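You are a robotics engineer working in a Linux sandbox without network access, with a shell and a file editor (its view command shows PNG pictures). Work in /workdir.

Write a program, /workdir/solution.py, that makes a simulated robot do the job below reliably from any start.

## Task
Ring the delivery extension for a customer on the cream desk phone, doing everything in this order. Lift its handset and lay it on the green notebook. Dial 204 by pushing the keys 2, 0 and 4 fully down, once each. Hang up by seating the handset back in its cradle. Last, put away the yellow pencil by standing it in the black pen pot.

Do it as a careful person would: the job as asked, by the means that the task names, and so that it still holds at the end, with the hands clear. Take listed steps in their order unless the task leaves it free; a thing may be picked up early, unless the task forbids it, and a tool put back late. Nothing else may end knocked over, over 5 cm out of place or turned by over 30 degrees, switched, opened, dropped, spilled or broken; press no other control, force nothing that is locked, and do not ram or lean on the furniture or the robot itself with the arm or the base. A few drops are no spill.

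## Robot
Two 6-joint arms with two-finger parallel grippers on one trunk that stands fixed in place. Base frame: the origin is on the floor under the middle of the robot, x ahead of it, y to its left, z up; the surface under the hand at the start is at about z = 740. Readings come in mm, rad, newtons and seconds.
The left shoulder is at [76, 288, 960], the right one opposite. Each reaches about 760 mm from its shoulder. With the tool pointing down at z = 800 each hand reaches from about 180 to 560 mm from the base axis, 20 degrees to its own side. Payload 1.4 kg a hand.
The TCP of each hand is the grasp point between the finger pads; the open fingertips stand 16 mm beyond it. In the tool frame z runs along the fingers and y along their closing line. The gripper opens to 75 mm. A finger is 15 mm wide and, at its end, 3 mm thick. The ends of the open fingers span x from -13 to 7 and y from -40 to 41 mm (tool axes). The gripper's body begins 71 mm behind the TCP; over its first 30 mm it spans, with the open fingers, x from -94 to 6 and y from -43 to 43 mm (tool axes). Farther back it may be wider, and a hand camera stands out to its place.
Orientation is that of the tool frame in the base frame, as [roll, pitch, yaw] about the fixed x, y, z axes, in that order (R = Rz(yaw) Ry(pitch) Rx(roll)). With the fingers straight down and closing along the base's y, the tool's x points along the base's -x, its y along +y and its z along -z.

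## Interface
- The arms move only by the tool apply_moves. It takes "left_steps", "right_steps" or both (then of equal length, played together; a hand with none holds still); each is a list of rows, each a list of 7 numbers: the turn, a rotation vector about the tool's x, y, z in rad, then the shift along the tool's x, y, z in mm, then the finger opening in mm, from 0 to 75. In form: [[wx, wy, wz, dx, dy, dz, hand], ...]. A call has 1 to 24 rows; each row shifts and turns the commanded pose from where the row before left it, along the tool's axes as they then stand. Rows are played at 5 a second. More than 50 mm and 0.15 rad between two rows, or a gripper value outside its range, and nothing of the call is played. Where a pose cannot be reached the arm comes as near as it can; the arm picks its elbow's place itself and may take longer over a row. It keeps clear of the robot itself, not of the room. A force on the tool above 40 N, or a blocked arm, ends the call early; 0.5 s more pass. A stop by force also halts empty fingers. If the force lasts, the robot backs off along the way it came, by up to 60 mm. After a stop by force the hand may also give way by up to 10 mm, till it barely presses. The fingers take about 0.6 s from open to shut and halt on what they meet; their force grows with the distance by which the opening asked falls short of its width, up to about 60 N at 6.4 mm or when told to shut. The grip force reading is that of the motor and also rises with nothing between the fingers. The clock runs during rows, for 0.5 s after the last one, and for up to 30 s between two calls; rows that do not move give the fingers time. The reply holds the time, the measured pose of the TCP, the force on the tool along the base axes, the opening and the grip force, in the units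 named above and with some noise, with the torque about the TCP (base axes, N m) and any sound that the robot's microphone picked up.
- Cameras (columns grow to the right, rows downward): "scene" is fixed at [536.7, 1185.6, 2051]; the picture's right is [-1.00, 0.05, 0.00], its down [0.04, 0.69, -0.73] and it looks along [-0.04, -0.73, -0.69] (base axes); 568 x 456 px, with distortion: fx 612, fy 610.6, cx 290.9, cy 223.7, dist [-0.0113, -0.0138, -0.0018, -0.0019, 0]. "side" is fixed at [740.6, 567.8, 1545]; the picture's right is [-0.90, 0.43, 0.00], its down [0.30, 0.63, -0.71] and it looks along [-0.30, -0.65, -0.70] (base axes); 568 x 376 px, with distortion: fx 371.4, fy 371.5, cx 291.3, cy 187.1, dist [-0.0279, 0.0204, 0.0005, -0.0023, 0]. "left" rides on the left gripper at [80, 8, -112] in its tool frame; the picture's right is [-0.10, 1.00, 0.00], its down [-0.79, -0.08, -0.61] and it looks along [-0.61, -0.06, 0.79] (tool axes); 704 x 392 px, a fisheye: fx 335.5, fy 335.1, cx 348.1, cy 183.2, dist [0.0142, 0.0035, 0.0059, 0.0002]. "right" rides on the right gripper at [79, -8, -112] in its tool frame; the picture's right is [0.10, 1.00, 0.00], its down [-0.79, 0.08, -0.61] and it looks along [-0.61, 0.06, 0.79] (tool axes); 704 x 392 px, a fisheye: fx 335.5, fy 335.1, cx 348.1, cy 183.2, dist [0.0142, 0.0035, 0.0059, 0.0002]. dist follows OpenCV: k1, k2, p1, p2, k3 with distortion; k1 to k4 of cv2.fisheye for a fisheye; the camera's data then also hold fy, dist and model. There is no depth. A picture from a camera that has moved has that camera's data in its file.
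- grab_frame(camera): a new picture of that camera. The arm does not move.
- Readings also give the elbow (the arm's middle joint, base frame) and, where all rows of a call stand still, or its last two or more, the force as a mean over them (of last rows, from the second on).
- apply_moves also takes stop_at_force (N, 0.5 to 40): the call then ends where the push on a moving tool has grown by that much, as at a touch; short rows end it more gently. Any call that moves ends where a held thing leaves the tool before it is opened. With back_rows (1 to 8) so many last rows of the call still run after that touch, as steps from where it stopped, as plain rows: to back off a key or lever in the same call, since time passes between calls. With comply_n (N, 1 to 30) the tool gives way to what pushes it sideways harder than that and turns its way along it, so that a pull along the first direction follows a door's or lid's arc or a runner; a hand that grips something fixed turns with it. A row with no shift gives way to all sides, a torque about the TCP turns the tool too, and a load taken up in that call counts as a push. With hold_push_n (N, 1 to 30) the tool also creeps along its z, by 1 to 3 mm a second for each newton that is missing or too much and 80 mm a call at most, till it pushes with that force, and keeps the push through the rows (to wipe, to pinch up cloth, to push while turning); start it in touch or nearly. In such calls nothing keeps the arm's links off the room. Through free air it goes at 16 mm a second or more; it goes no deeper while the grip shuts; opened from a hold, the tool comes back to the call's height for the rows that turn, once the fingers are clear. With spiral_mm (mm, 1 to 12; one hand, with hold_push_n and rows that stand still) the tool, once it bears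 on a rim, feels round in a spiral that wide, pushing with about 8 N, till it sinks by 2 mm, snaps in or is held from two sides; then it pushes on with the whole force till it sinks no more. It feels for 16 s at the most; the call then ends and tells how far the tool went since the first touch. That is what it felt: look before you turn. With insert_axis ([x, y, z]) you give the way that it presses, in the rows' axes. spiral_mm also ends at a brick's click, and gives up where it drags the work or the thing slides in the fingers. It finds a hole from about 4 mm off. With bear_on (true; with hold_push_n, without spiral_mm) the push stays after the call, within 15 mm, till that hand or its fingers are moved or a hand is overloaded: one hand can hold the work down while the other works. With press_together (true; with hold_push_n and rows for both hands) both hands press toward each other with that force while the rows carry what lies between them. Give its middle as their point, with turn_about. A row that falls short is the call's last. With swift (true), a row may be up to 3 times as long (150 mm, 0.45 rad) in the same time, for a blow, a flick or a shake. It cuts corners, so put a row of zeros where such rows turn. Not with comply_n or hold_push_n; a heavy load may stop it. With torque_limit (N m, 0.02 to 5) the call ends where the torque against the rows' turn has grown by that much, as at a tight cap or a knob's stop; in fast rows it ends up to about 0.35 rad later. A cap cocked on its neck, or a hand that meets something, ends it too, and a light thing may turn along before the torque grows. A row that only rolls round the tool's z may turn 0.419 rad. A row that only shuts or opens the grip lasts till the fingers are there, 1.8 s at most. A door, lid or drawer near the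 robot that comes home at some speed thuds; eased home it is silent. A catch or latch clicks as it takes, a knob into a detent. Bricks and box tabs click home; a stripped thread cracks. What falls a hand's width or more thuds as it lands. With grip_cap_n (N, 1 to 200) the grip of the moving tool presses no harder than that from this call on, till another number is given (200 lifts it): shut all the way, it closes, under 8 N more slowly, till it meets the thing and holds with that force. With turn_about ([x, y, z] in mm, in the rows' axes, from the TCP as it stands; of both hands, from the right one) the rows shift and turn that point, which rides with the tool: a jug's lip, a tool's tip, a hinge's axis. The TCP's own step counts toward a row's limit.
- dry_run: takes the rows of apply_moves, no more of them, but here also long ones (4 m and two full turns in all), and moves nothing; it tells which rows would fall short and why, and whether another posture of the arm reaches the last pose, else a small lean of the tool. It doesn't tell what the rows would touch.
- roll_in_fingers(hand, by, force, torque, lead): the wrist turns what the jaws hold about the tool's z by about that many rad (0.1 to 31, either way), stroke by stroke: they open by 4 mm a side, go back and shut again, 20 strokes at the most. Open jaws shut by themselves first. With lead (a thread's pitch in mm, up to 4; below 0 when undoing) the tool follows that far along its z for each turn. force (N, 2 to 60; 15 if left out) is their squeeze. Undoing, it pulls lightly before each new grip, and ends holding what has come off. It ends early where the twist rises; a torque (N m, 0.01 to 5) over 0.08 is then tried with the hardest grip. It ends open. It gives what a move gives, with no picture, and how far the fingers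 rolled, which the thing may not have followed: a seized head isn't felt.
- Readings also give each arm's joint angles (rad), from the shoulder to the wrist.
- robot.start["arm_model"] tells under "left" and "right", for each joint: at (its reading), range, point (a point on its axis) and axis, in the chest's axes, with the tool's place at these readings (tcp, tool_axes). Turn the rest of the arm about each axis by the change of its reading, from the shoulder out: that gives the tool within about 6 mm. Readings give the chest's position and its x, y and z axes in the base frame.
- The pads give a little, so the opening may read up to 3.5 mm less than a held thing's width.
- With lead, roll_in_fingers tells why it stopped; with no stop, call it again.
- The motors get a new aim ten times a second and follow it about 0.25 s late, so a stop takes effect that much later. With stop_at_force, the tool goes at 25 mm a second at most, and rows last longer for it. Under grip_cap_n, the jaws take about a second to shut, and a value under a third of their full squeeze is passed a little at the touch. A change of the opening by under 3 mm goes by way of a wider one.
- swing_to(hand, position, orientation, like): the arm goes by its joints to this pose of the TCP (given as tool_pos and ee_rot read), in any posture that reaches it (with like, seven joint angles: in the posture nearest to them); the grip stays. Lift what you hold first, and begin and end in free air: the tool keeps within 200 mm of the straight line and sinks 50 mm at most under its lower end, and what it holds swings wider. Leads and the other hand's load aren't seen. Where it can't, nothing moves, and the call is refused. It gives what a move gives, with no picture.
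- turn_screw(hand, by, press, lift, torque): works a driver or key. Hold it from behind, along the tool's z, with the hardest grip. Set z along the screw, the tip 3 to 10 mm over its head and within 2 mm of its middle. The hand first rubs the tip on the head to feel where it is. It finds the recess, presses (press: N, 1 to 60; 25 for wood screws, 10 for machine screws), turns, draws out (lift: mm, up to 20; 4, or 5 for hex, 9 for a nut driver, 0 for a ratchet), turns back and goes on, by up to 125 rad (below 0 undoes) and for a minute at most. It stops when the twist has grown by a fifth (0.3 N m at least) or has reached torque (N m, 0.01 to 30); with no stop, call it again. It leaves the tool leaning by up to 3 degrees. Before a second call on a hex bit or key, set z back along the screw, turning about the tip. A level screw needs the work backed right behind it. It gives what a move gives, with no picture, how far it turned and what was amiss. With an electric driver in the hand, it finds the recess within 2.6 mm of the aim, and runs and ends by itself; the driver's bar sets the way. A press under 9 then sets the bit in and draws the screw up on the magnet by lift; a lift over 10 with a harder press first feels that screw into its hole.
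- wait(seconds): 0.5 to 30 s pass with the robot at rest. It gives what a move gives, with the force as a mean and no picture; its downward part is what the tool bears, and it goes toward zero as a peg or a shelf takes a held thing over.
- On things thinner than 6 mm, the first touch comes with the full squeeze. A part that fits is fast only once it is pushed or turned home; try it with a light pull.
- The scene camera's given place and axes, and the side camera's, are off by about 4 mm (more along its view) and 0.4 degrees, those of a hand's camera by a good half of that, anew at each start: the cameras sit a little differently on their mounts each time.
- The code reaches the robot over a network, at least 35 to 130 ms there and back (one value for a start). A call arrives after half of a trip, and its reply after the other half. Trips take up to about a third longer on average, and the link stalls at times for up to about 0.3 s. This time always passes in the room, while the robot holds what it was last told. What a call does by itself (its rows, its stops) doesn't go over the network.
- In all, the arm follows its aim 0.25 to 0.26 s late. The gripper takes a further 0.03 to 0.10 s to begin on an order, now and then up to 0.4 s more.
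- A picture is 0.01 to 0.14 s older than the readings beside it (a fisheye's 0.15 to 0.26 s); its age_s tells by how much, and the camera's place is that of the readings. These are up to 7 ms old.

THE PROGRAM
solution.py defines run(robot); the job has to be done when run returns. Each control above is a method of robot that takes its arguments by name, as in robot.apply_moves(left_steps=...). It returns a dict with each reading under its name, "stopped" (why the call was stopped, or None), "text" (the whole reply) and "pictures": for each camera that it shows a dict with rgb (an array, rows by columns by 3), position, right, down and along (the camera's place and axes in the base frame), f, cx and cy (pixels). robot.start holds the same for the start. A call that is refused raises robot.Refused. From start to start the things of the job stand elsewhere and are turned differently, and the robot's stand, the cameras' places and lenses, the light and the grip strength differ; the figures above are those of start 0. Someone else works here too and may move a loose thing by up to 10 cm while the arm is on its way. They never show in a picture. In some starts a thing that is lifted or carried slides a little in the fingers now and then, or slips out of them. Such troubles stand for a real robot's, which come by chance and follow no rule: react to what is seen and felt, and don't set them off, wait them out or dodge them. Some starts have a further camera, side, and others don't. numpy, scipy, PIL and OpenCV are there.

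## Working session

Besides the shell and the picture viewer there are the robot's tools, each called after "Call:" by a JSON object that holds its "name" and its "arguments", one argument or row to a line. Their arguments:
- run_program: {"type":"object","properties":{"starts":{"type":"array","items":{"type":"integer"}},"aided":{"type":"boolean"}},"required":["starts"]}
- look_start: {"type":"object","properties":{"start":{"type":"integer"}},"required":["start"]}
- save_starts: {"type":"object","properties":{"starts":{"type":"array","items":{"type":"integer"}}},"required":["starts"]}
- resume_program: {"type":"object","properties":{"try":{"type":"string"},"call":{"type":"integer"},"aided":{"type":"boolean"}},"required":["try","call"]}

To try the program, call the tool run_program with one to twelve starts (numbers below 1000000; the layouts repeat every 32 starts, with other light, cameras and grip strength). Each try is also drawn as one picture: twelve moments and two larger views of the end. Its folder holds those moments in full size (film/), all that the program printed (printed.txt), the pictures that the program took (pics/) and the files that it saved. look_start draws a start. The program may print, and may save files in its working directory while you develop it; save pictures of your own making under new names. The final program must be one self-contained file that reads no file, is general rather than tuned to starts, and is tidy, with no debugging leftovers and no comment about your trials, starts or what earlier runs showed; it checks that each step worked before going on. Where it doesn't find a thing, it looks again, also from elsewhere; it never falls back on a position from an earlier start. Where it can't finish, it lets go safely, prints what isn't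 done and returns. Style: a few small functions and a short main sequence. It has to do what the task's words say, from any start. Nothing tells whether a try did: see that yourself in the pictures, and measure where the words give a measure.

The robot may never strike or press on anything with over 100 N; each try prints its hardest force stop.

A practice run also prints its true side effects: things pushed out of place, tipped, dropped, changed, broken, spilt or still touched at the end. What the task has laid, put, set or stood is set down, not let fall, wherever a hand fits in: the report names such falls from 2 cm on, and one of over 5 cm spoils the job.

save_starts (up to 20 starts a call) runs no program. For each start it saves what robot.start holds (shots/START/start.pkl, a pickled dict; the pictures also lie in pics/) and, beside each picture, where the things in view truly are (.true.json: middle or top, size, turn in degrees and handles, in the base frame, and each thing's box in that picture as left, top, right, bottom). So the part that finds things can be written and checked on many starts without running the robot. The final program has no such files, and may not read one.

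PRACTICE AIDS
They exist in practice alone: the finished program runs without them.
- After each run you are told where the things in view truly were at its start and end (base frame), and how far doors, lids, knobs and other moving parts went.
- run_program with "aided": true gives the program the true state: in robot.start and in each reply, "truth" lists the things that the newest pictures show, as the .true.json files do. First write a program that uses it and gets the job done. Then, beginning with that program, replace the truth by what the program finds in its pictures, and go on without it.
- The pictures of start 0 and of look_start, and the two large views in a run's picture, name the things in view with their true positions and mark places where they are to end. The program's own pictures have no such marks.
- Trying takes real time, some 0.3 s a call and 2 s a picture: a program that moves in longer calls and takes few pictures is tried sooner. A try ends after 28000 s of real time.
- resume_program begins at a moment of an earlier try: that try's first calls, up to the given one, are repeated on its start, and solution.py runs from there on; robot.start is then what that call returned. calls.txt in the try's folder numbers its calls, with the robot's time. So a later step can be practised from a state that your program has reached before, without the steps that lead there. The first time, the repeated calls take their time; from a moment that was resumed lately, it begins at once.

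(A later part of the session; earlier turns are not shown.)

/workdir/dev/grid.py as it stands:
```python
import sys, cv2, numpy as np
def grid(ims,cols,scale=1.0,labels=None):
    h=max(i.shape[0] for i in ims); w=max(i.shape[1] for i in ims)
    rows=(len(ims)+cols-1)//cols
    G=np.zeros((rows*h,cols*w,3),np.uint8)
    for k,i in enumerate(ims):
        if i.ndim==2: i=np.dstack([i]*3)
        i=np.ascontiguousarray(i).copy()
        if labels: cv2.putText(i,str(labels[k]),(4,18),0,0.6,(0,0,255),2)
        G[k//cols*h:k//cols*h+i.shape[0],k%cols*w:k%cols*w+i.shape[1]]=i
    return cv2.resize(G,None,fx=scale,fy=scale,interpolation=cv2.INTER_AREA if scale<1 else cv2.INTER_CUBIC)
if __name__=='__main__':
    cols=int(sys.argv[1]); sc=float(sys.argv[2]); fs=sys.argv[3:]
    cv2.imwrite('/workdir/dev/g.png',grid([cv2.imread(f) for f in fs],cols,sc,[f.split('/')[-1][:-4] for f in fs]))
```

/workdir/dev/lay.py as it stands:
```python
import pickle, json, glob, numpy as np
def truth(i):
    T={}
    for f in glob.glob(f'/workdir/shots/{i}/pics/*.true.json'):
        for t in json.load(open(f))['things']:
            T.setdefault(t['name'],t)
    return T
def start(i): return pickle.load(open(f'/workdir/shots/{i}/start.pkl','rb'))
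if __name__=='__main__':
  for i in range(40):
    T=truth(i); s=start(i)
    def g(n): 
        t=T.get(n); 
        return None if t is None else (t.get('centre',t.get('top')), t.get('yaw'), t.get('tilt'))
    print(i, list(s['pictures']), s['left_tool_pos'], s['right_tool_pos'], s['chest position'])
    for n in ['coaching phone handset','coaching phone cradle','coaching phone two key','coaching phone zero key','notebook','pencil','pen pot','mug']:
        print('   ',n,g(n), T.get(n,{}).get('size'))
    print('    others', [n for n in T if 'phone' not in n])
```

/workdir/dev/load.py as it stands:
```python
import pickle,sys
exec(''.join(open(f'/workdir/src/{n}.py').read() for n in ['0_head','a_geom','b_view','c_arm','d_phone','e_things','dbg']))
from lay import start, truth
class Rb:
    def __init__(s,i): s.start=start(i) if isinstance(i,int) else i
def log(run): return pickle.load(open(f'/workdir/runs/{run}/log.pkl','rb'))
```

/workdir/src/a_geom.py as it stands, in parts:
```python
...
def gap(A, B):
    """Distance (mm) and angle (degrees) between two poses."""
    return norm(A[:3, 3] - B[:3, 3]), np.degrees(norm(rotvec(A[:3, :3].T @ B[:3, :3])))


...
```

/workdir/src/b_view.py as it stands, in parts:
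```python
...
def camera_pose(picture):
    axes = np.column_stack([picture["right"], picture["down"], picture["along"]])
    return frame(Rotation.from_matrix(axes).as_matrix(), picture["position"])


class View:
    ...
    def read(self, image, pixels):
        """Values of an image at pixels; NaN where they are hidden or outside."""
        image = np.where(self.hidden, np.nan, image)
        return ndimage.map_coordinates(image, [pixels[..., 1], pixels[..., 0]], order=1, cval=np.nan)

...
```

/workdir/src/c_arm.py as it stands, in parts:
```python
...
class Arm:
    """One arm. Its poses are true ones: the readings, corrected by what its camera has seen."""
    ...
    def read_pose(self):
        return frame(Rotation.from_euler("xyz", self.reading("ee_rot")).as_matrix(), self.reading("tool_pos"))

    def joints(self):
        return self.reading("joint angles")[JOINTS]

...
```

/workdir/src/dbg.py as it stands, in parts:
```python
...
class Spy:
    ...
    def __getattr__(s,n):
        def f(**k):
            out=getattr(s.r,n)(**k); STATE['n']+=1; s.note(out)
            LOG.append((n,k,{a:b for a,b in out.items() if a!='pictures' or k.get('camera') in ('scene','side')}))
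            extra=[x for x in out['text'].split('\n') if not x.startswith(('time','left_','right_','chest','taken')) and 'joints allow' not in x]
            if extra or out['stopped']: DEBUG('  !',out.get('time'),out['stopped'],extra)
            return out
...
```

```bash
cd /workdir; sed -i "s/x.startswith(('time','left_','right_','chest','taken'))/x.startswith(('time','left_','right_','chest','taken','stops so'))/" src/dbg.py; grep -v "None \['stops so far" runs/007_start0/printed.txt | cut -c1-230 | head -150
```

```text
[3] ===== lay_handset
[6] search phone 0.49 [667.7 -18.  754.8] 0.0
[9] track False 81 273
[9] track True 256 260
[9] left offs [ 0.  -0.3 -0.1 -3.3  1.4 -0.8] [-14.2  -4.5   1.9] phone [ 7.5 -3.2 -0.7] 0.2
[11] overview green notebook 0.9 ([375.0, 168.0], 22) ([371.0, 176.0, 746.0], 111.0, 0)
[14] inspect green notebook 0.93 ([393.0, 170.0], 22) ([371.0, 176.0, 746.0], 111.0, 0)
[19] track False 114 237
[19] track True 229 230
[19] left offs [ 0.  -0.3 -0.1 -3.3  1.3 -1.2] [-14.3  -4.6   1.7] phone [11.4  1.2  0.4] 0.5
[23] track False 234 237
[23] left offs [ 0.  -0.3 -0.1 -3.3  1.3 -1.2] [-14.4  -4.6   1.4] phone [11.4  1.5  0.5] 0.7
[25] grip 41.1 [0.3 0.6 1.3]
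[28] lift [-0.3  1.7 12.8] 41.1
[29] lift [ 6.6 -1.3 69.1] 41.1
[31] held 41.1 est [642.9  88.7 906.4] -0 48 handset ([633.0, 89.0, 906.0], -90.0, 48)
[35] hover green notebook 0.34 ([365.0, 176.0], 18) ([371.0, 176.0, 746.0], 111.0, 0)
[35] held 41.1 est [391.7 170.3 817.7] 6 0 handset ([388.0, 171.0, 824.0], -84.0, 1)
[51] touch True [-0.6 -1.4 -7.2]
[54] held 41.1 est [392.8 168.7 765.5] 6 -0 handset ([389.0, 171.0, 773.0], -84.0, 0)
[59] laid handset ([389.0, 171.0, 772.0], -84.0, 0)
[59] rest [393.  168.6 746. ] 6.26
[60] ===== dial
[63] search phone 0.51 [665.1 -15.  869.8] 0.0
[66] track False 77 255
[66] track True 255 267
[66] right offs [ 0.   1.3  0.3 16.2  0.3 -0.1] [ 66.3   1.  -40.8] phone [33.7 -8.7  6.3] -1.2
[67]   ! 84.2 stopped in row 1 (right hand): the force on the tool passed its limit at 40 N (the readings are from after the stop); the commanded pose is now the measured one ['stops so far: 1, the hardest at 40 N', 'stopped in ro
[74] track False 46 251
[74] track True 262 267
[74] right offs [-0.   0.9  0.1  9.4  4.1  3.6] [39.5  8.9  5. ] phone [  7.5  -6.  -10.1] -6.7
[78] track False 248 252
[78] right offs [-0.1  0.6  0.1  7.6  4.9  3.6] [32.9 10.5  2.3] phone [11.5 -9.1 -2.4] -7.2
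[81] track False 226 236
[81] right offs [-0.1  0.4  0.1  7.5  4.9  3.8] [32.4 10.5  1.5] phone [12.9 -5.3 -1.3] -7.3
[87]  push -0.21 [-1.3 -0.5  4.3] 3.77
[88]  push -0.46 [-2.3  2.3  2.5] 2.52
[89]  push 0.15 [ 1.5 -2.1  1.6] -0.79
[90]  push -0.38 [-0.3 -0.  -0.4] 9.69
[91]   ! 110.3 None ['heard: click', 'stops so far: 1, the hardest at 40 N']
[91]  push 0.49 [-0.8  1.1 -1. ] 3.43
[92]  push 1.01 [-0.9  1.1 -2. ] 5.67
[93]  back [-0.1 -6.3  2.3]
[98] track False 226 234
[98] right offs [-0.1  0.4  0.2  7.4  4.9  3.8] [32.2 10.6  1.2] phone [12.  -3.9 -0.6] -7.1
[98] key 2 True 0.41
[103] track False 225 230
[103] right offs [-0.1  0.3  0.   7.6  4.9  3.8] [32.1 10.5  0.1] phone [10.6 -5.8  1.2] -6.6
[106]  push -0.16 [0.2 1.2 4.3] 4.73
[107]  push -0.43 [-1.  -1.1  2.6] 3.83
[108]  push -0.89 [ 0.5 -3.3  0.6] 0.32
[109]  push 0.07 [ 0.5 -0.6  0.1] 7.11
[110]  push -0.03 [-1.3  1.8 -1.5] 7.86
[111]  push 0.03 [-0.9  1.  -3. ] 2.56
[112]   ! 130.8 None ['heard: click', 'stops so far: 1, the hardest at 40 N']
[112]  push 0.34 [-0.2  0.4 -4.2] 4.89
[113]  push 1.03 [-0.3  0.1 -5. ] 6.03
[114]  back [ 1.5 -6.6  3.1]
[117] track False 223 232
[117] right offs [-0.1  0.3  0.   7.6  4.9  3.8] [32.  10.5 -0.2] phone [10.9 -5.9  0.3] -6.7
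[117] key 0 True 0.57
[121] track False 194 199
[121] right offs [-0.1  0.3  0.   7.6  4.9  3.8] [32.1 10.5 -0.3] phone [ 9.2 -3.2 -0.3] -6.6
[127]  push 1.81 [-2.4  3.7  6.3] 4.19
[128]  push -1.29 [ 1.  -1.   1.7] 5.67
[129]  push 0.28 [-0.2  0.6  1.8] 3.69
[130]  push -0.25 [ 0.4 -0.4 -0.2] 7.38
[131]   ! 149.0 None ['heard: click', 'stops so far: 1, the hardest at 40 N']
[131]  push -0.85 [ 0.3 -2.6 -2.4] 8.83
[132]  push -0.24 [ 0.5 -1.3 -3.2] 7.04
[133]  back [ 1.7 -5.7  2.9]
[139] track False 190 195
[139] right offs [-0.1  0.3  0.   7.6  4.9  3.8] [32.1 10.5 -0.3] phone [ 9.8 -5.9 -0. ] -6.8
[139] key 4 True 0.66
[142] ===== hang_up
[154] grip 41.1
[155]   ! 179.9 stopped in row 7 (left hand): the held thing left the tool; the commanded pose is now the measured one ['stops so far: 1, the hardest at 40 N', 'stopped in row 7 (left hand): the held thing left the tool; the comma
[157] held 0.0 est [392.7 169.2 873.1] 6 -0 handset ([388.0, 185.0, 772.0], -87.0, 0)
[161] track False 173 174
[161] left offs [ 0.  -0.2 -0.1 -3.4  1.3 -1.3] [-14.5  -4.6   1.3] phone [11.9  1.6  0.8] 0.4
[167] track False 102 198
[167] track True 194 204
[167] left offs [ 0.  -0.2 -0.1 -3.4  1.3 -1.3] [-14.6  -4.5   1.5] phone [ 9.9 -1.6  1. ] 0.0
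[167] held 0.0 est [683.6  88.6 881. ] 0 50 handset ([388.0, 185.0, 772.0], -87.0, 0)
[185] touch True [18.9 -1.9 -8.5]
[198] slide False [-1.5 -1.8 -6.7]
[201] held 0.0 est [695.1  86.9 850.6] 1 51 handset ([388.0, 185.0, 772.0], -87.0, 0)
[207] track False 232 236
[207] left offs [ 0.  -0.2 -0.1 -3.4  1.3 -1.3] [-14.6  -4.5   1.5] phone [11.2  1.3  0. ] -1.4
[207] display 0.77
[207] seated handset ([388.0, 185.0, 772.0], -87.0, 0)
[212] ===== stow_pencil
[213] overview pen pot 0.86 ([408.0, -267.0], 2) ([400.0, -248.0, 787.0], 180.0, 0)
[216] inspect pen pot 0.85 ([388.0, -273.0], 88) ([400.0, -248.0, 787.0], 180.0, 0)
[217]   ! 244.1 None ['right hand out of reach, approached as far as the arm can: row 2 (row 2: joint 4 at its end (1 is at the shoulder); short by 13.0 mm and 0.017 rad)', 'stops so far: 1, the hardest at 40 N']
[218] overview yellow pencil 0.39 ([777.0, 498.0], 0) ([350.0, -91.0, 743.0], -180.0, 90)
[219]   ! 246.4 None ['right hand out of reach, approached as far as the arm can: row 2 (row 2: joint 4 at its end (1 is at the shoulder); short by 13.0 mm and 0.017 rad)', 'stops so far: 1, the hardest at 40 N']
[222] inspect yellow pencil 0.3 ([705.0, 714.0], 0) ([350.0, -91.0, 743.0], -180.0, 90)
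[223] overview yellow pencil 0.64 ([348.0, -93.0], 90) ([350.0, -91.0, 743.0], -180.0, 90)
[226] inspect yellow pencil 0.8 ([360.0, -141.0], 88) ([350.0, -91.0, 743.0], -180.0, 90)
[227]   ! 254.8 None ['right hand out of reach, approached as far as the arm can: row 2 (row 2: joint 4 at its end (1 is at the shoulder); short by 9.0 mm and 0.035 rad)', 'stops so far: 1, the hardest at 40 N']
[229] inspect yellow pencil 0.8 ([608.0, -351.0], 0) ([350.0, -91.0, 743.0], -180.0, 90)
[230]   ! 257.6 None ['right hand out of reach, approached as far as the arm can: row 2 (row 2: joint 4 at its end (1 is at the shoulder); short by 12.0 mm and 0.017 rad)', 'stops so far: 1, the hardest at 40 N']
[232] inspect yellow pencil 0.53 ([574.0, -345.0], 5) ([350.0, -91.0, 743.0], -180.0, 90)
[233]   ! 260.4 None ['right hand out of reach, approached as far as the arm can: row 2 (row 2: joint 4 at its end (1 is at the shoulder); short by 12.0 mm and 0.035 rad)', 'stops so far: 1, the hardest at 40 N']
[235] overview yellow pencil 0.73 ([357.0, -138.0], 88) ([350.0, -91.0, 743.0], -180.0, 90)
[236]   ! 263.6 None ['right hand out of reach, approached as far as the arm can: row 2 (row 2: joint 4 at its end (1 is at the shoulder); short by 7.0 mm and 0.035 rad)', 'stops so far: 1, the hardest at 40 N']
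[238] inspect yellow pencil 0.83 ([605.0, -346.0], 0) ([350.0, -91.0, 743.0], -180.0, 90)
[239]   ! 266.6 None ['right hand out of reach, approached as far as the arm can: row 2 (row 2: joint 4 at its end (1 is at the shoulder); short by 13.0 mm and 0.017 rad)', 'stops so far: 1, the hardest at 40 N']
[241] inspect yellow pencil 0.48 ([355.0, -100.0], 90) ([350.0, -91.0, 743.0], -180.0, 90)
[242]   ! 269.4 None ['right hand out of reach, approached as far as the arm can: row 2 (row 2: joint 4 at its end (1 is at the shoulder); short by 19.0 mm and 0.035 rad)', 'stops so far: 1, the hardest at 40 N']
[244] inspect yellow pencil 0.74 ([355.0, -122.0], 88) ([350.0, -91.0, 743.0], -180.0, 90)
Traceback (most recent call last):
  File "solution.py", line 829, in run
    step(job)
    ~~~~^^^^^
  File "solution.py", line 764, in stow_pencil
    arm, (grasp, yaw, from_point) = choose(arms, lambda arm: pencil_options(arm, pencil, pot))
                                    ~~~~~~^^^^^^^^^^^^^^^^^^^^^^^^^^^^^^^^^^^^^^^^^^^^^^^^^^^^
  File "solution.py", line 626, in choose
    raise Unfinished("neither arm reaches")
<run_path>.Unfinished: neither arm reaches
```

View /workdir/runs/007_start0/film.png

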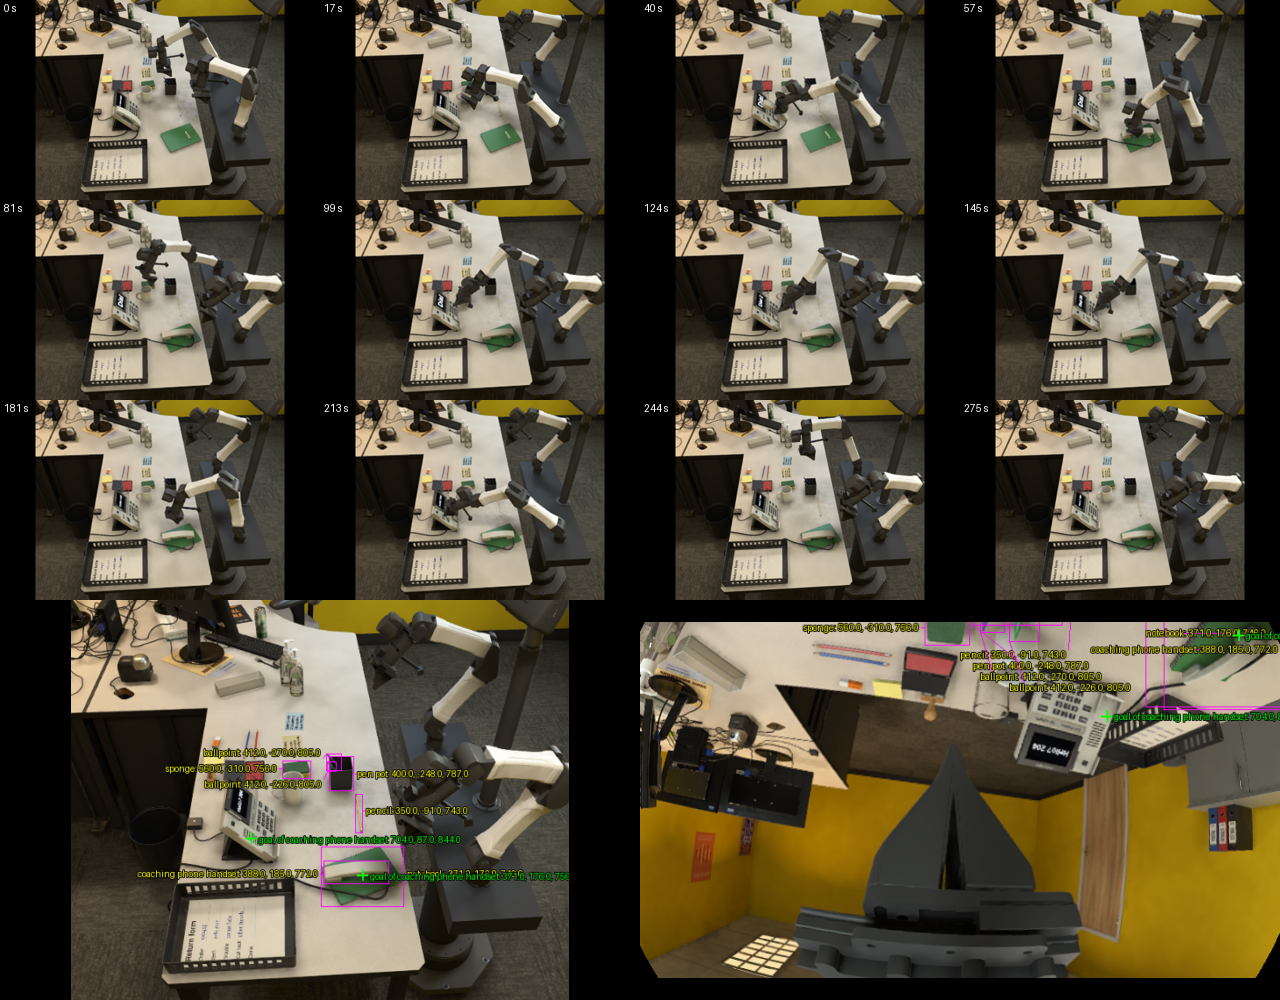

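```bash
cd /workdir/dev; cat > t4.py <<'E'
exec(open('load.py').read())
import grid
D=log('007_start0'); L=D['log']
np.set_printoptions(precision=2)
for i in range(60,75):
    n,k,o=L[i]
    if 'right_tool_pos' in o: print(i+1,n,len(k.get('right_steps',[])),o['time'],o['right_tool_pos'],o['right_ee_rot'],o['right_wrist_force'],o['right_torque'],o['right_joint angles'])
print(L[66][2]['text'])
V=D['views']; print([(v['n'],v['side'][0]) for v in V])
cv2.imwrite('g.png',grid.grid([v['picture']['rgb'][...,::-1] for v in V if v['n'] in (6,9,14,35,59,63,66,74,145,150,216,226)],3,0.85,[v['n'] for v in V if v['n'] in (6,9,14,35,59,63,66,74,145,150,216,226)]))
E
python3 t4.py
```

```text
61 apply_moves 4 75.7 [292.7, -240.3, 1081.8] [3.141, 0.667, 3.138] [-2.4, -4.4, -6.7] [0.08, -0.09, 0.07] [0.349, -0.468, 0.0, 1.855, 1.117, 1.785, 0.281]
62 wait 0 76.8 [293.1, -239.8, 1082.2] [3.141, 0.667, 3.14] [-1.0, -1.5, -2.3] [0.01, -0.04, 0.03] [0.351, -0.466, 0.0, 1.852, 1.117, 1.785, 0.281]
64 apply_moves 11 81.1 [564.8, -78.4, 1029.2] [-3.14, 0.627, -2.716] [-7.6, -3.1, -1.7] [0.06, -0.04, -0.07] [0.412, 0.908, 0.0, 0.375, 1.232, 1.566, -0.01]
65 wait 0 82.2 [566.0, -78.1, 1027.9] [-3.14, 0.63, -2.716] [-8.3, -3.4, -3.1] [0.02, -0.06, -0.06] [0.412, 0.911, 0.0, 0.375, 1.227, 1.566, -0.01]
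67 apply_moves 3 84.2 [556.7, -83.6, 952.4] [3.138, 0.443, -2.721] [-1.0, -0.2, -6.3] [-0.04, 0.03, -0.05] [0.408, 0.988, 0.0, 0.489, 1.223, 1.562, -0.01]
68 apply_moves 18 88.4 [572.5, -0.9, 1086.7] [1.902, -0.227, 1.599] [2.1, 0.4, 2.8] [-0.05, 0.02, 0.05] [0.592, 0.363, 0.0, 1.653, -0.084, 2.03, 1.976]
69 apply_moves 4 89.8 [618.1, -4.0, 989.3] [2.014, -0.152, 1.574] [-9.1, -4.8, -0.6] [0.07, -0.09, -0.06] [0.534, 0.614, 0.0, 1.555, -0.119, 1.983, 1.944]
70 apply_moves 2 90.7 [618.6, -3.6, 992.1] [2.02, -0.152, 1.576] [-2.8, -1.2, -2.3] [0.04, -0.09, -0.02] [0.532, 0.613, 0.0, 1.539, -0.096, 1.979, 1.946]
71 apply_moves 2 91.7 [619.0, -3.5, 992.1] [2.021, -0.155, 1.58] [-2.9, -0.5, -1.4] [-0.04, 0.0, -0.04] [0.531, 0.613, 0.0, 1.539, -0.098, 1.972, 1.946]
72 apply_moves 2 92.7 [618.5, -2.3, 993.7] [2.016, -0.155, 1.576] [4.9, 1.6, -0.7] [-0.04, 0.05, 0.08] [0.536, 0.613, 0.0, 1.539, -0.099, 1.981, 1.948]
73 wait 0 93.8 [618.5, -2.3, 993.6] [2.016, -0.155, 1.576] [3.8, 2.4, -0.6] [-0.02, 0.01, 0.04] [0.536, 0.613, 0.0, 1.539, -0.099, 1.981, 1.948]
75 apply_moves 4 95.6 [605.6, 2.7, 901.5] [2.189, -0.096, 1.56] [-7.1, -4.6, 0.2] [0.03, -0.06, 0.02] [0.55, 0.742, 0.0, 1.543, -0.038, 1.969, 1.988]
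time: 84.2
left_tool_pos: [291.9, 313.9, 1081.5]
left_ee_rot: [-3.094, 0.642, -3.103]
left_wrist_force: [1.2, -0.4, 0.1]
left_mean force: [1.5, -0.89, 2.22]
left_torque: [0.01, 0.0, -0.03]
left_opening: 70.0
left_grip_force: 0.1
left_joint angles: [-0.113, -0.489, 0.0, 1.861, 1.131, 1.48, -0.061]
left_elbow: [-43.0, 288.0, 1193.0]
right_tool_pos: [556.7, -83.6, 952.4]
right_ee_rot: [3.138, 0.443, -2.721]
right_wrist_force: [-1.0, -0.2, -6.3]
right_mean force: [-17.87, -8.36, -10.03]
right_torque: [-0.04, 0.03, -0.05]
right_opening: 20.1
right_grip_force: 0.1
right_joint angles: [0.408, 0.988, 0.0, 0.489, 1.223, 1.562, -0.01]
right_elbow: [281.2, -203.8, 1104.7]
right joints allow a turn about the tool's z of: [2.094, -2.094]
chest position: [0.1, -0.1, 959.9]
chest axes: [[1.0, 0.0, 0.0], [0.0, 1.0, 0.0], [0.0, 0.0, 1.0]]
stops so far: 1, the hardest at 40 N
stopped in row 1 (right hand): the force on the tool passed its limit at 40 N (the readings are from after the stop); the commanded pose is now the measured one
[(6, 'l'), (9, 'l'), (14, 'l'), (19, 'l'), (23, 'l'), (27, 'l'), (31, 'l'), (35, 'l'), (54, 'l'), (59, 'l'), (63, 'r'), (66, 'r'), (74, 'r'), (78, 'r'), (81, 'r'), (98, 'r'), (103, 'r'), (117, 'r'), (121, 'r'), (139, 'r'), (146, 'l'), (150, 'l'), (157, 'l'), (161, 'l'), (167, 'l'), (201, 'l'), (207, 'l'), (210, 'l'), (216, 'r'), (222, 'r'), (226, 'r'), (229, 'r'), (232, 'r'), (235, 'r'), (238, 'r'), (241, 'r'), (244, 'r')]
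```

View /workdir/dev/g.png

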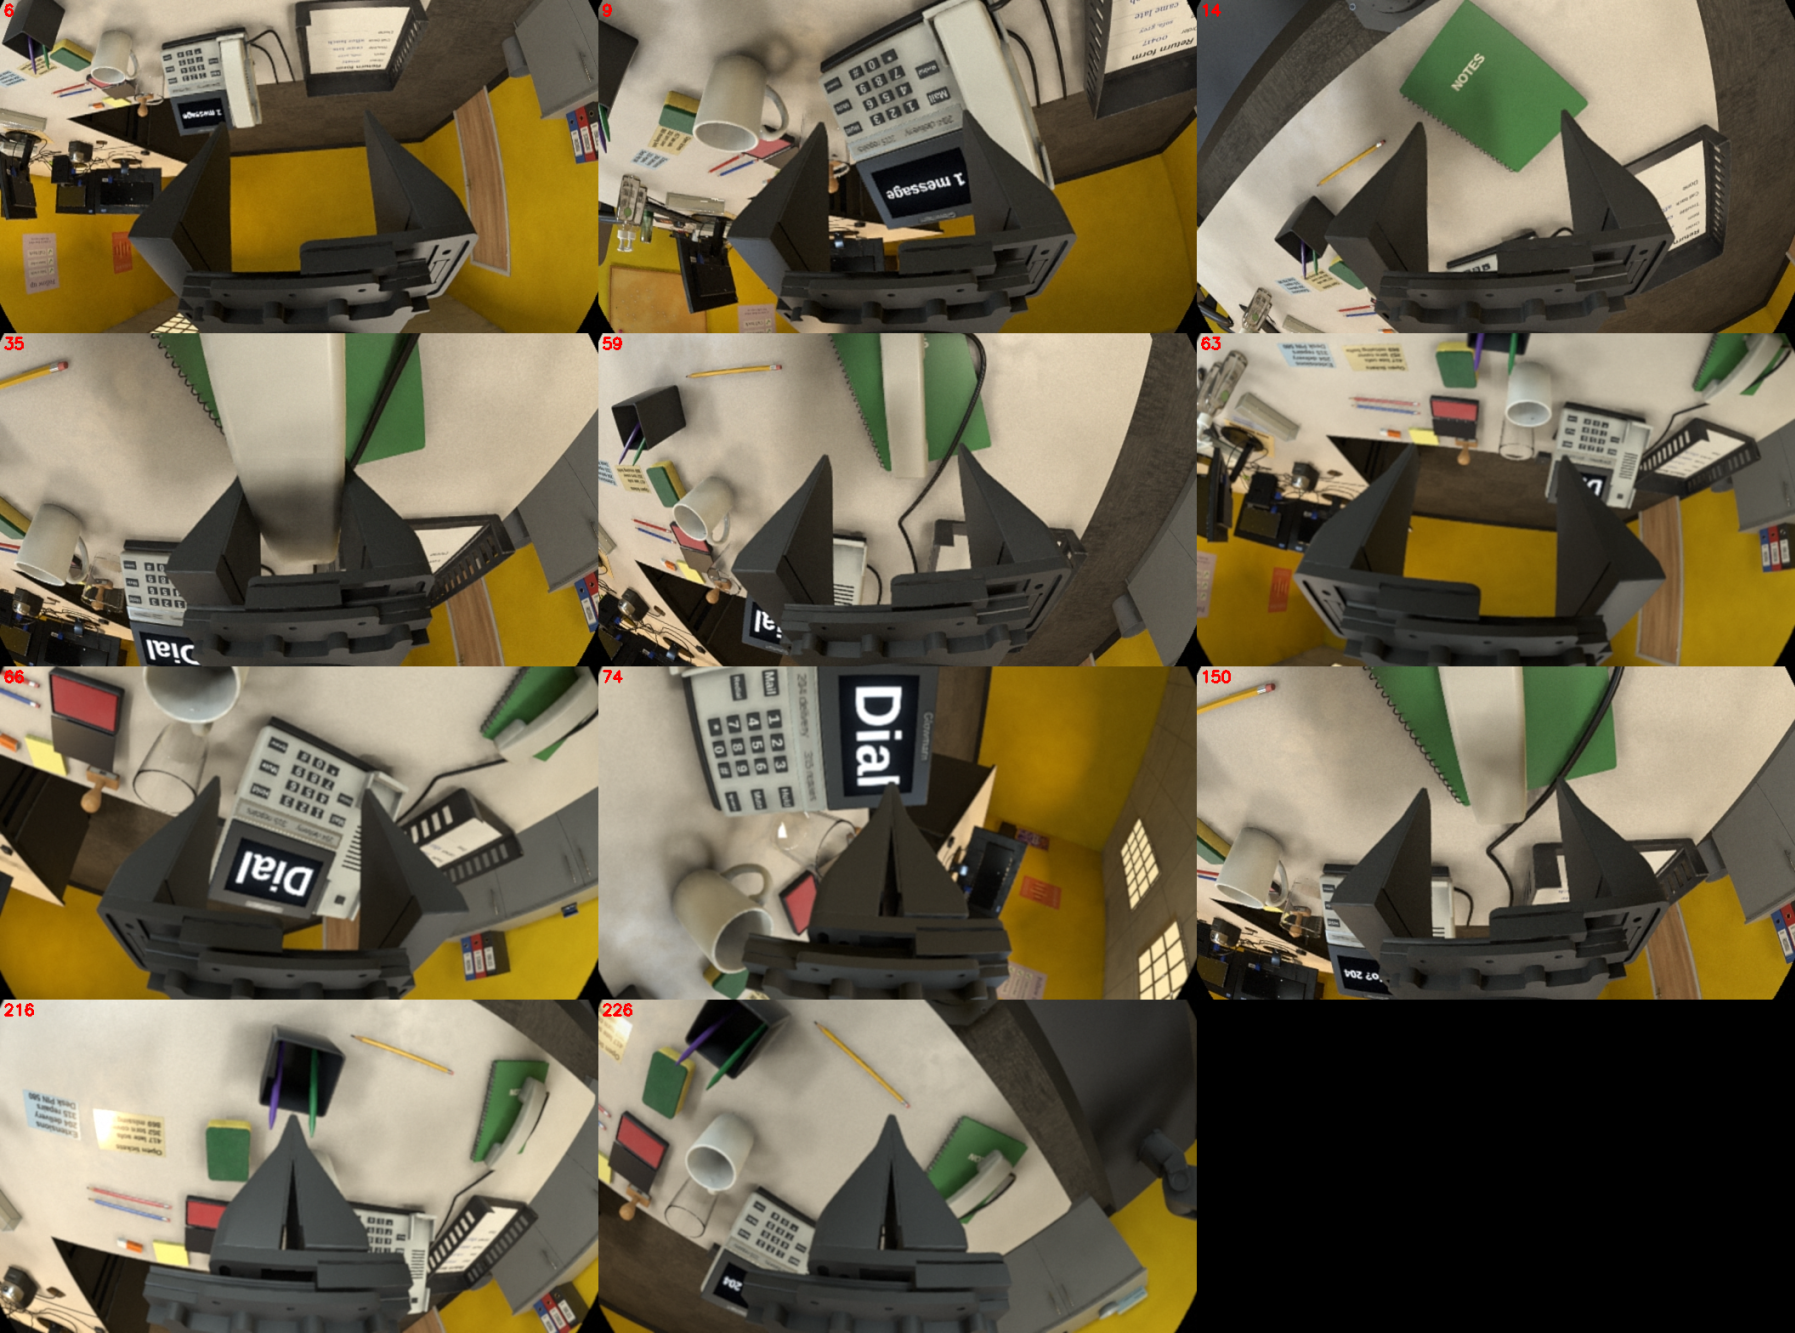

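```bash
cd /workdir/dev; cat > t4.py <<'E'
exec(open('load.py').read())
D=log('007_start0'); L=D['log']; V=D['views']
np.set_printoptions(precision=2)
for i in (63,64,65): print(L[i][0],{k:v for k,v in L[i][2].items() if k!='text' and k!='truth' and not k.startswith('left')}); print(L[i][2]['text'][-400:])
print(np.array(L[63][1]['right_steps']))
rb=Rb(0); rd=dict(rb.start); A=Arm(rb,'right',rd)
for v in V:
    if v['side']=='right':
        rd.update(L[v['n']-2][2]); print(v['n'],gap(A.read_pose()@A.mount,camera_pose(v['picture'])),v['picture'].get('age_s'),A.joints())
E
python3 t4.py; sed -n 60,70p ../runs/007_start0/calls.txt | cut -c1-200
```

```text
apply_moves {'stopped': None, 'time': 81.1, 'right_tool_pos': [564.8, -78.4, 1029.2], 'right_ee_rot': [-3.14, 0.627, -2.716], 'right_wrist_force': [-7.6, -3.1, -1.7], 'right_torque': [0.06, -0.04, -0.07], 'right_opening': 75.1, 'right_grip_force': 0.1, 'right_joint angles': [0.412, 0.908, 0.0, 0.375, 1.232, 1.566, -0.01], 'right_elbow': [268.9, -209.0, 1121.8], "right joints allow a turn about the tool's z of": [2.094, -2.094], 'chest position': [0.1, -0.1, 959.9], 'chest axes': [[1.0, 0.0, 0.0], [0.0, 1.0, 0.0], [0.0, 0.0, 1.0]]}
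, 0.627, -2.716]
right_wrist_force: [-7.6, -3.1, -1.7]
right_torque: [0.06, -0.04, -0.07]
right_opening: 75.1
right_grip_force: 0.1
right_joint angles: [0.412, 0.908, 0.0, 0.375, 1.232, 1.566, -0.01]
right_elbow: [268.9, -209.0, 1121.8]
right joints allow a turn about the tool's z of: [2.094, -2.094]
chest position: [0.1, -0.1, 959.9]
chest axes: [[1.0, 0.0, 0.0], [0.0, 1.0, 0.0], [0.0, 0.0, 1.0]]
wait {'stopped': None, 'time': 82.2, 'right_tool_pos': [566.0, -78.1, 1027.9], 'right_ee_rot': [-3.14, 0.63, -2.716], 'right_wrist_force': [-8.3, -3.4, -3.1], 'right_mean force': [-7.26, -3.72, -2.49], 'right_torque': [0.02, -0.06, -0.06], 'right_opening': 75.1, 'right_grip_force': 0.0, 'right_joint angles': [0.412, 0.911, 0.0, 0.375, 1.227, 1.566, -0.01], 'right_elbow': [269.0, -208.1, 1122.0], 'chest position': [0.1, -0.1, 959.9], 'chest axes': [[1.0, 0.0, 0.0], [0.0, 1.0, 0.0], [0.0, 0.0, 1.0]]}
27.9]
right_ee_rot: [-3.14, 0.63, -2.716]
right_wrist_force: [-8.3, -3.4, -3.1]
right_mean force: [-7.26, -3.72, -2.49]
right_torque: [0.02, -0.06, -0.06]
right_opening: 75.1
right_grip_force: 0.0
right_joint angles: [0.412, 0.911, 0.0, 0.375, 1.227, 1.566, -0.01]
right_elbow: [269.0, -208.1, 1122.0]
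chest position: [0.1, -0.1, 959.9]
chest axes: [[1.0, 0.0, 0.0], [0.0, 1.0, 0.0], [0.0, 0.0, 1.0]]
grab_frame {'stopped': None, 'taken': ''}
taken
[[ -0.01  -0.01  -0.01  -5.15   3.03   0.4   75.  ]
 [ -0.02   0.02  -0.04 -18.6   16.39  22.25  75.  ]
 [ -0.02   0.02  -0.04 -19.53  15.17  22.28  75.  ]
 [ -0.02   0.02  -0.04 -20.41  13.93  22.27  75.  ]
 [ -0.02   0.02  -0.04 -21.24  12.66  22.21  75.  ]
 [ -0.02   0.03  -0.04 -18.75  10.7   21.43  75.  ]
 [ -0.02   0.02  -0.04 -23.07  10.04  21.56  75.  ]
 [ -0.02   0.02  -0.04 -23.71   8.7   21.36  75.  ]
 [ -0.02   0.02  -0.04 -24.25   7.34  21.11  75.  ]
 [ -0.02  -0.01  -0.04 -19.56   5.71  21.35  75.  ]
 [ -0.02  -0.06  -0.03 -15.11   4.45  23.79  75.  ]]
63 (np.float64(0.18435284298722232), np.float64(0.049862365619347045)) 0.19 [ 0.35 -0.47  1.85  1.12  1.78  0.28]
66 (np.float64(0.22353896556975386), np.float64(0.0717219992224461)) 0.205 [ 0.41  0.91  0.38  1.23  1.57 -0.01]
74 (np.float64(0.5486340729180507), np.float64(0.13382888378873237)) 0.208 [ 0.54  0.61  1.54 -0.1   1.98  1.95]
78 (np.float64(0.26368365930429927), np.float64(0.17444609361856497)) 0.199 [ 0.55  0.74  1.55 -0.04  1.97  1.98]
81 (np.float64(0.3771579221855154), np.float64(0.1554271648865861)) 0.197 [ 0.5   0.88  1.43 -0.08  1.95  1.94]
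98 (np.float64(0.12217565579932199), np.float64(0.13790958920815866)) 0.193 [ 0.51  0.89  1.4  -0.05  1.96  1.95]
103 (np.float64(0.4091069308026829), np.float64(0.19071582517671024)) 0.192 [ 0.56  0.89  1.6  -0.23  1.99  1.99]
117 (np.float64(0.23217870169706), np.float64(0.13078624910071293)) 0.18 [ 0.55  0.87  1.62 -0.24  1.98  1.97]
121 (np.float64(0.4082863500452999), np.float64(0.1428607447401987)) 0.21 [ 0.56  0.92  1.4  -0.07  1.98  1.98]
139 (np.float64(0.416526038552041), np.float64(0.1266322844808946)) 0.195 [ 0.56  0.92  1.41 -0.07  1.99  1.98]
216 (np.float64(0.30364958760899347), np.float64(0.06451873136117432)) 0.209 [ 0.05  0.35  1.32  1.47  1.5  -0.11]
222 (np.float64(0.3513167554743817), np.float64(0.09231794843357909)) 0.204 [ 0.14  0.28  1.45  1.36  1.46 -0.09]
226 (np.float64(0.32371302941825686), np.float64(0.11084713114292735)) 0.18 [ 0.63  0.33  1.31  1.48  1.47 -0.07]
229 (np.float64(0.3263364699141163), np.float64(0.1602589265102376)) 0.212 [ 0.58  0.32  1.33  1.48  1.48 -0.09]
232 (np.float64(0.18814398275857197), np.float64(0.1008949960180092)) 0.194 [ 0.52  0.34  1.31  1.48  1.48 -0.12]
235 (np.float64(0.4087324524723926), np.float64(0.08516151949508662)) 0.199 [ 0.51  0.34  1.3   1.48  1.49 -0.12]
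238 (np.float64(0.47028699218538283), np.float64(0.07417060056560704)) 0.186 [ 0.51  0.32  1.33  1.48  1.49 -0.12]
241 (np.float64(0.6372143739067345), np.float64(0.13759127996819762)) 0.185 [ 0.44  0.36  1.3   1.47  1.49 -0.14]
244 (np.float64(0.6362164791686832), np.float64(0.1549261153519317)) 0.184 [ 0.47  0.36  1.31  1.48  1.49 -0.13]
60 74.3 s apply_moves
61 75.7 s apply_moves
62 76.8 s wait
63 76.8 s grab_frame
64 81.1 s apply_moves
65 82.2 s wait
66 82.5 s grab_frame
67 84.2 s apply_moves
68 88.4 s apply_moves
69 89.8 s apply_moves
70 90.7 s apply_moves
```

```bash
cd /workdir; cp solution.py dev/sol_v1.py; cat > solution.py <<'E'
def run(robot):
    def show(r): print(r['time'],r['stopped'],r['right_tool_pos'],r['right_ee_rot'],r['right_wrist_force'],r['right_joint angles'])
    show(robot.start)
    for i in range(2):
        show(robot.wait(seconds=0.5)); p=robot.grab_frame(camera='right')['pictures']['right']; print(p['position'],p['along'])
    robot.grab_frame(camera='side')
    show(robot.wait(seconds=2))
    show(robot.apply_moves(right_steps=[[0,0,0,0,0,0,75]]*3))
    show(robot.apply_moves(right_steps=[[0,0,0,0,0,0,0]]*3))
    robot.grab_frame(camera='right');robot.grab_frame(camera='side')
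E
```

```text
(no output)
```

Call:
{"name": "resume_program", "arguments": {
  "try": "007_start0",
  "call": 64
}}

```text
start 0: the program ran to its end; ended at 90 s after 10 calls; force stops 1, the hardest at 40 N; side effects: none; picture: runs/008_start0/film.png
truly, at the start (base frame, mm): coaching phone handset middle [681.0, 89.0, 856.0], turned -90.0 degrees; notebook middle [371.0, 176.0, 746.0], turned 111.0 degrees; coaching phone two key middle [676.0, -14.0, 823.0], slid to 0.0 (shut 0.0, open 2.0); coaching phone zero key middle [641.0, -14.0, 780.0], slid to 0.0 (shut 0.0, open 2.0); coaching phone four key middle [665.0, 7.0, 809.0], slid to 0.0 (shut 0.0, open 2.0); coaching phone cradle top [696.0, 89.0, 844.0], turned -90.0 degrees; pencil middle [350.0, -91.0, 743.0], turned -180.0 degrees; pen pot middle [400.0, -248.0, 787.0], turned 180.0 degrees; ballpoint middle [412.0, -270.0, 805.0], turned -90.0 degrees; ballpoint middle [412.0, -226.0, 805.0], turned -90.0 degrees; sponge middle [560.0, -310.0, 756.0]; mug middle [590.0, -170.0, 787.0], turned 20.0 degrees; ticket card middle [570.0, -480.0, 740.0], turned -87.0 degrees; ink pad middle [714.0, -320.0, 748.0], turned -90.0 degrees; coaching phone speaker key middle [641.0, -69.0, 780.0], slid to 0.0 (shut 0.0, open 2.0); coaching phone mute key middle [658.0, -69.0, 801.0], slid to 0.0 (shut 0.0, open 2.0)
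truly, at the end (base frame, mm): coaching phone handset middle [389.0, 171.0, 772.0], turned -84.0 degrees; notebook middle [371.0, 176.0, 746.0], turned 111.0 degrees; coaching phone two key middle [676.0, -14.0, 823.0], slid to 0.0 (shut 0.0, open 2.0); coaching phone zero key middle [641.0, -14.0, 780.0], slid to 0.0 (shut 0.0, open 2.0); coaching phone four key middle [665.0, 7.0, 809.0], slid to 0.0 (shut 0.0, open 2.0); coaching phone cradle top [696.0, 89.0, 844.0], turned -90.0 degrees; pencil middle [350.0, -91.0, 743.0], turned -180.0 degrees; pen pot middle [400.0, -248.0, 787.0], turned 180.0 degrees; coaching phone hold key middle [676.0, -69.0, 823.0], slid to 0.0 (shut 0.0, open 2.0); coaching phone mute key middle [658.0, -69.0, 801.0], slid to 0.0 (shut 0.0, open 2.0); coaching phone three key middle [676.0, -35.0, 823.0], slid to 0.0 (shut 0.0, open 2.0); mug middle [590.0, -170.0, 787.0], turned 20.0 degrees; coaching phone six key middle [665.0, -35.0, 809.0], slid to 0.0 (shut 0.0, open 2.0); coaching phone speaker key middle [641.0, -69.0, 780.0], slid to 0.0 (shut 0.0, open 2.0); coaching phone nine key middle [653.0, -35.0, 795.0], slid to 0.0 (shut 0.0, open 2.0); coaching phone five key middle [665.0, -14.0, 809.0], slid to 0.0 (shut 0.0, open 2.0)
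truly, parts that move: coaching phone two key slides from 0 (shut) to 2 (open) mm: 0 at the start, 0 to 0 on the way, 0 at the end; coaching phone zero key slides from 0 (shut) to 2 (open) mm: 0 at the start, 0 to 0 on the way, 0 at the end; coaching phone four key slides from 0 (shut) to 2 (open) mm: 0 at the start, 0 to 0 on the way, 0 at the end; coaching phone speaker key slides from 0 (shut) to 2 (open) mm: 0 at the start, 0 to 0 on the way, 0 at the end; coaching phone mute key slides from 0 (shut) to 2 (open) mm: 0 at the start, 0 to 0 on the way, 0 at the end; coaching phone mail key slides from 0 (shut) to 2 (open) mm: 0 at the start, 0 to 0 on the way, 0 at the end; coaching phone one key slides from 0 (shut) to 2 (open) mm: 0 at the start, 0 to 0 on the way, 0 at the end; coaching phone redial key slides from 0 (shut) to 2 (open) mm: 0 at the start, 0 to 0 on the way, 0 at the end
81.1 None [565.0, -78.5, 1029.0] [-3.14, 0.627, -2.716] [-6.3, -3.6, -1.9] [0.412, 0.908, 0.0, 0.375, 1.232, 1.566, -0.01]
82.2 None [566.2, -78.2, 1028.1] [-3.14, 0.63, -2.716] [-6.7, -2.8, -2.4] [0.412, 0.909, 0.0, 0.377, 1.225, 1.566, -0.01]
[ 450.6 -138.8 1071.9] [ 0.848   0.4483 -0.2826]
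84.0 stopped (right hand): the force on the tool passed its limit at 40 N (the readings are from after the stop); the commanded pose is now the measured one [559.7, -81.5, 967.4] [-3.141, 0.483, -2.719] [-7.5, -3.0, -7.6] [0.412, 0.965, 0.0, 0.478, 1.215, 1.566, -0.01]
[ 450.1 -139.6 1026.5] [ 0.7953  0.423  -0.4343]
86.8 None [556.6, -82.8, 958.8] [-3.141, 0.457, -2.719] [-16.3, -6.8, -10.8] [0.412, 0.972, 0.0, 0.496, 1.218, 1.566, -0.01]
88.0 None [556.6, -82.7, 959.0] [-3.141, 0.457, -2.719] [-15.3, -6.6, -11.9] [0.412, 0.972, 0.0, 0.496, 1.218, 1.566, -0.01]
89.6 None [561.9, -80.7, 976.3] [-3.141, 0.511, -2.719] [-14.4, -6.6, -9.5] [0.412, 0.946, 0.0, 0.485, 1.199, 1.566, -0.01]
```

```bash
cd /workdir; cp dev/sol_v1.py solution.py; ls runs/008_start0/pics/*.png runs/007_start0/film | head -40; python3 dev/grid.py 3 0.9 $(ls runs/008_start0/pics/*.png | tail -9)
```

```text
runs/008_start0/pics/080_right.png
runs/008_start0/pics/082_right.png
runs/008_start0/pics/083_side.png
runs/008_start0/pics/088_right.png
runs/008_start0/pics/089_side.png

runs/007_start0/film:
00_0s.png
01_17s.png
02_40s.png
03_57s.png
04_81s.png
05_99s.png
06_124s.png
07_145s.png
08_181s.png
09_213s.png
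10_244s.png
11_275s.png
```

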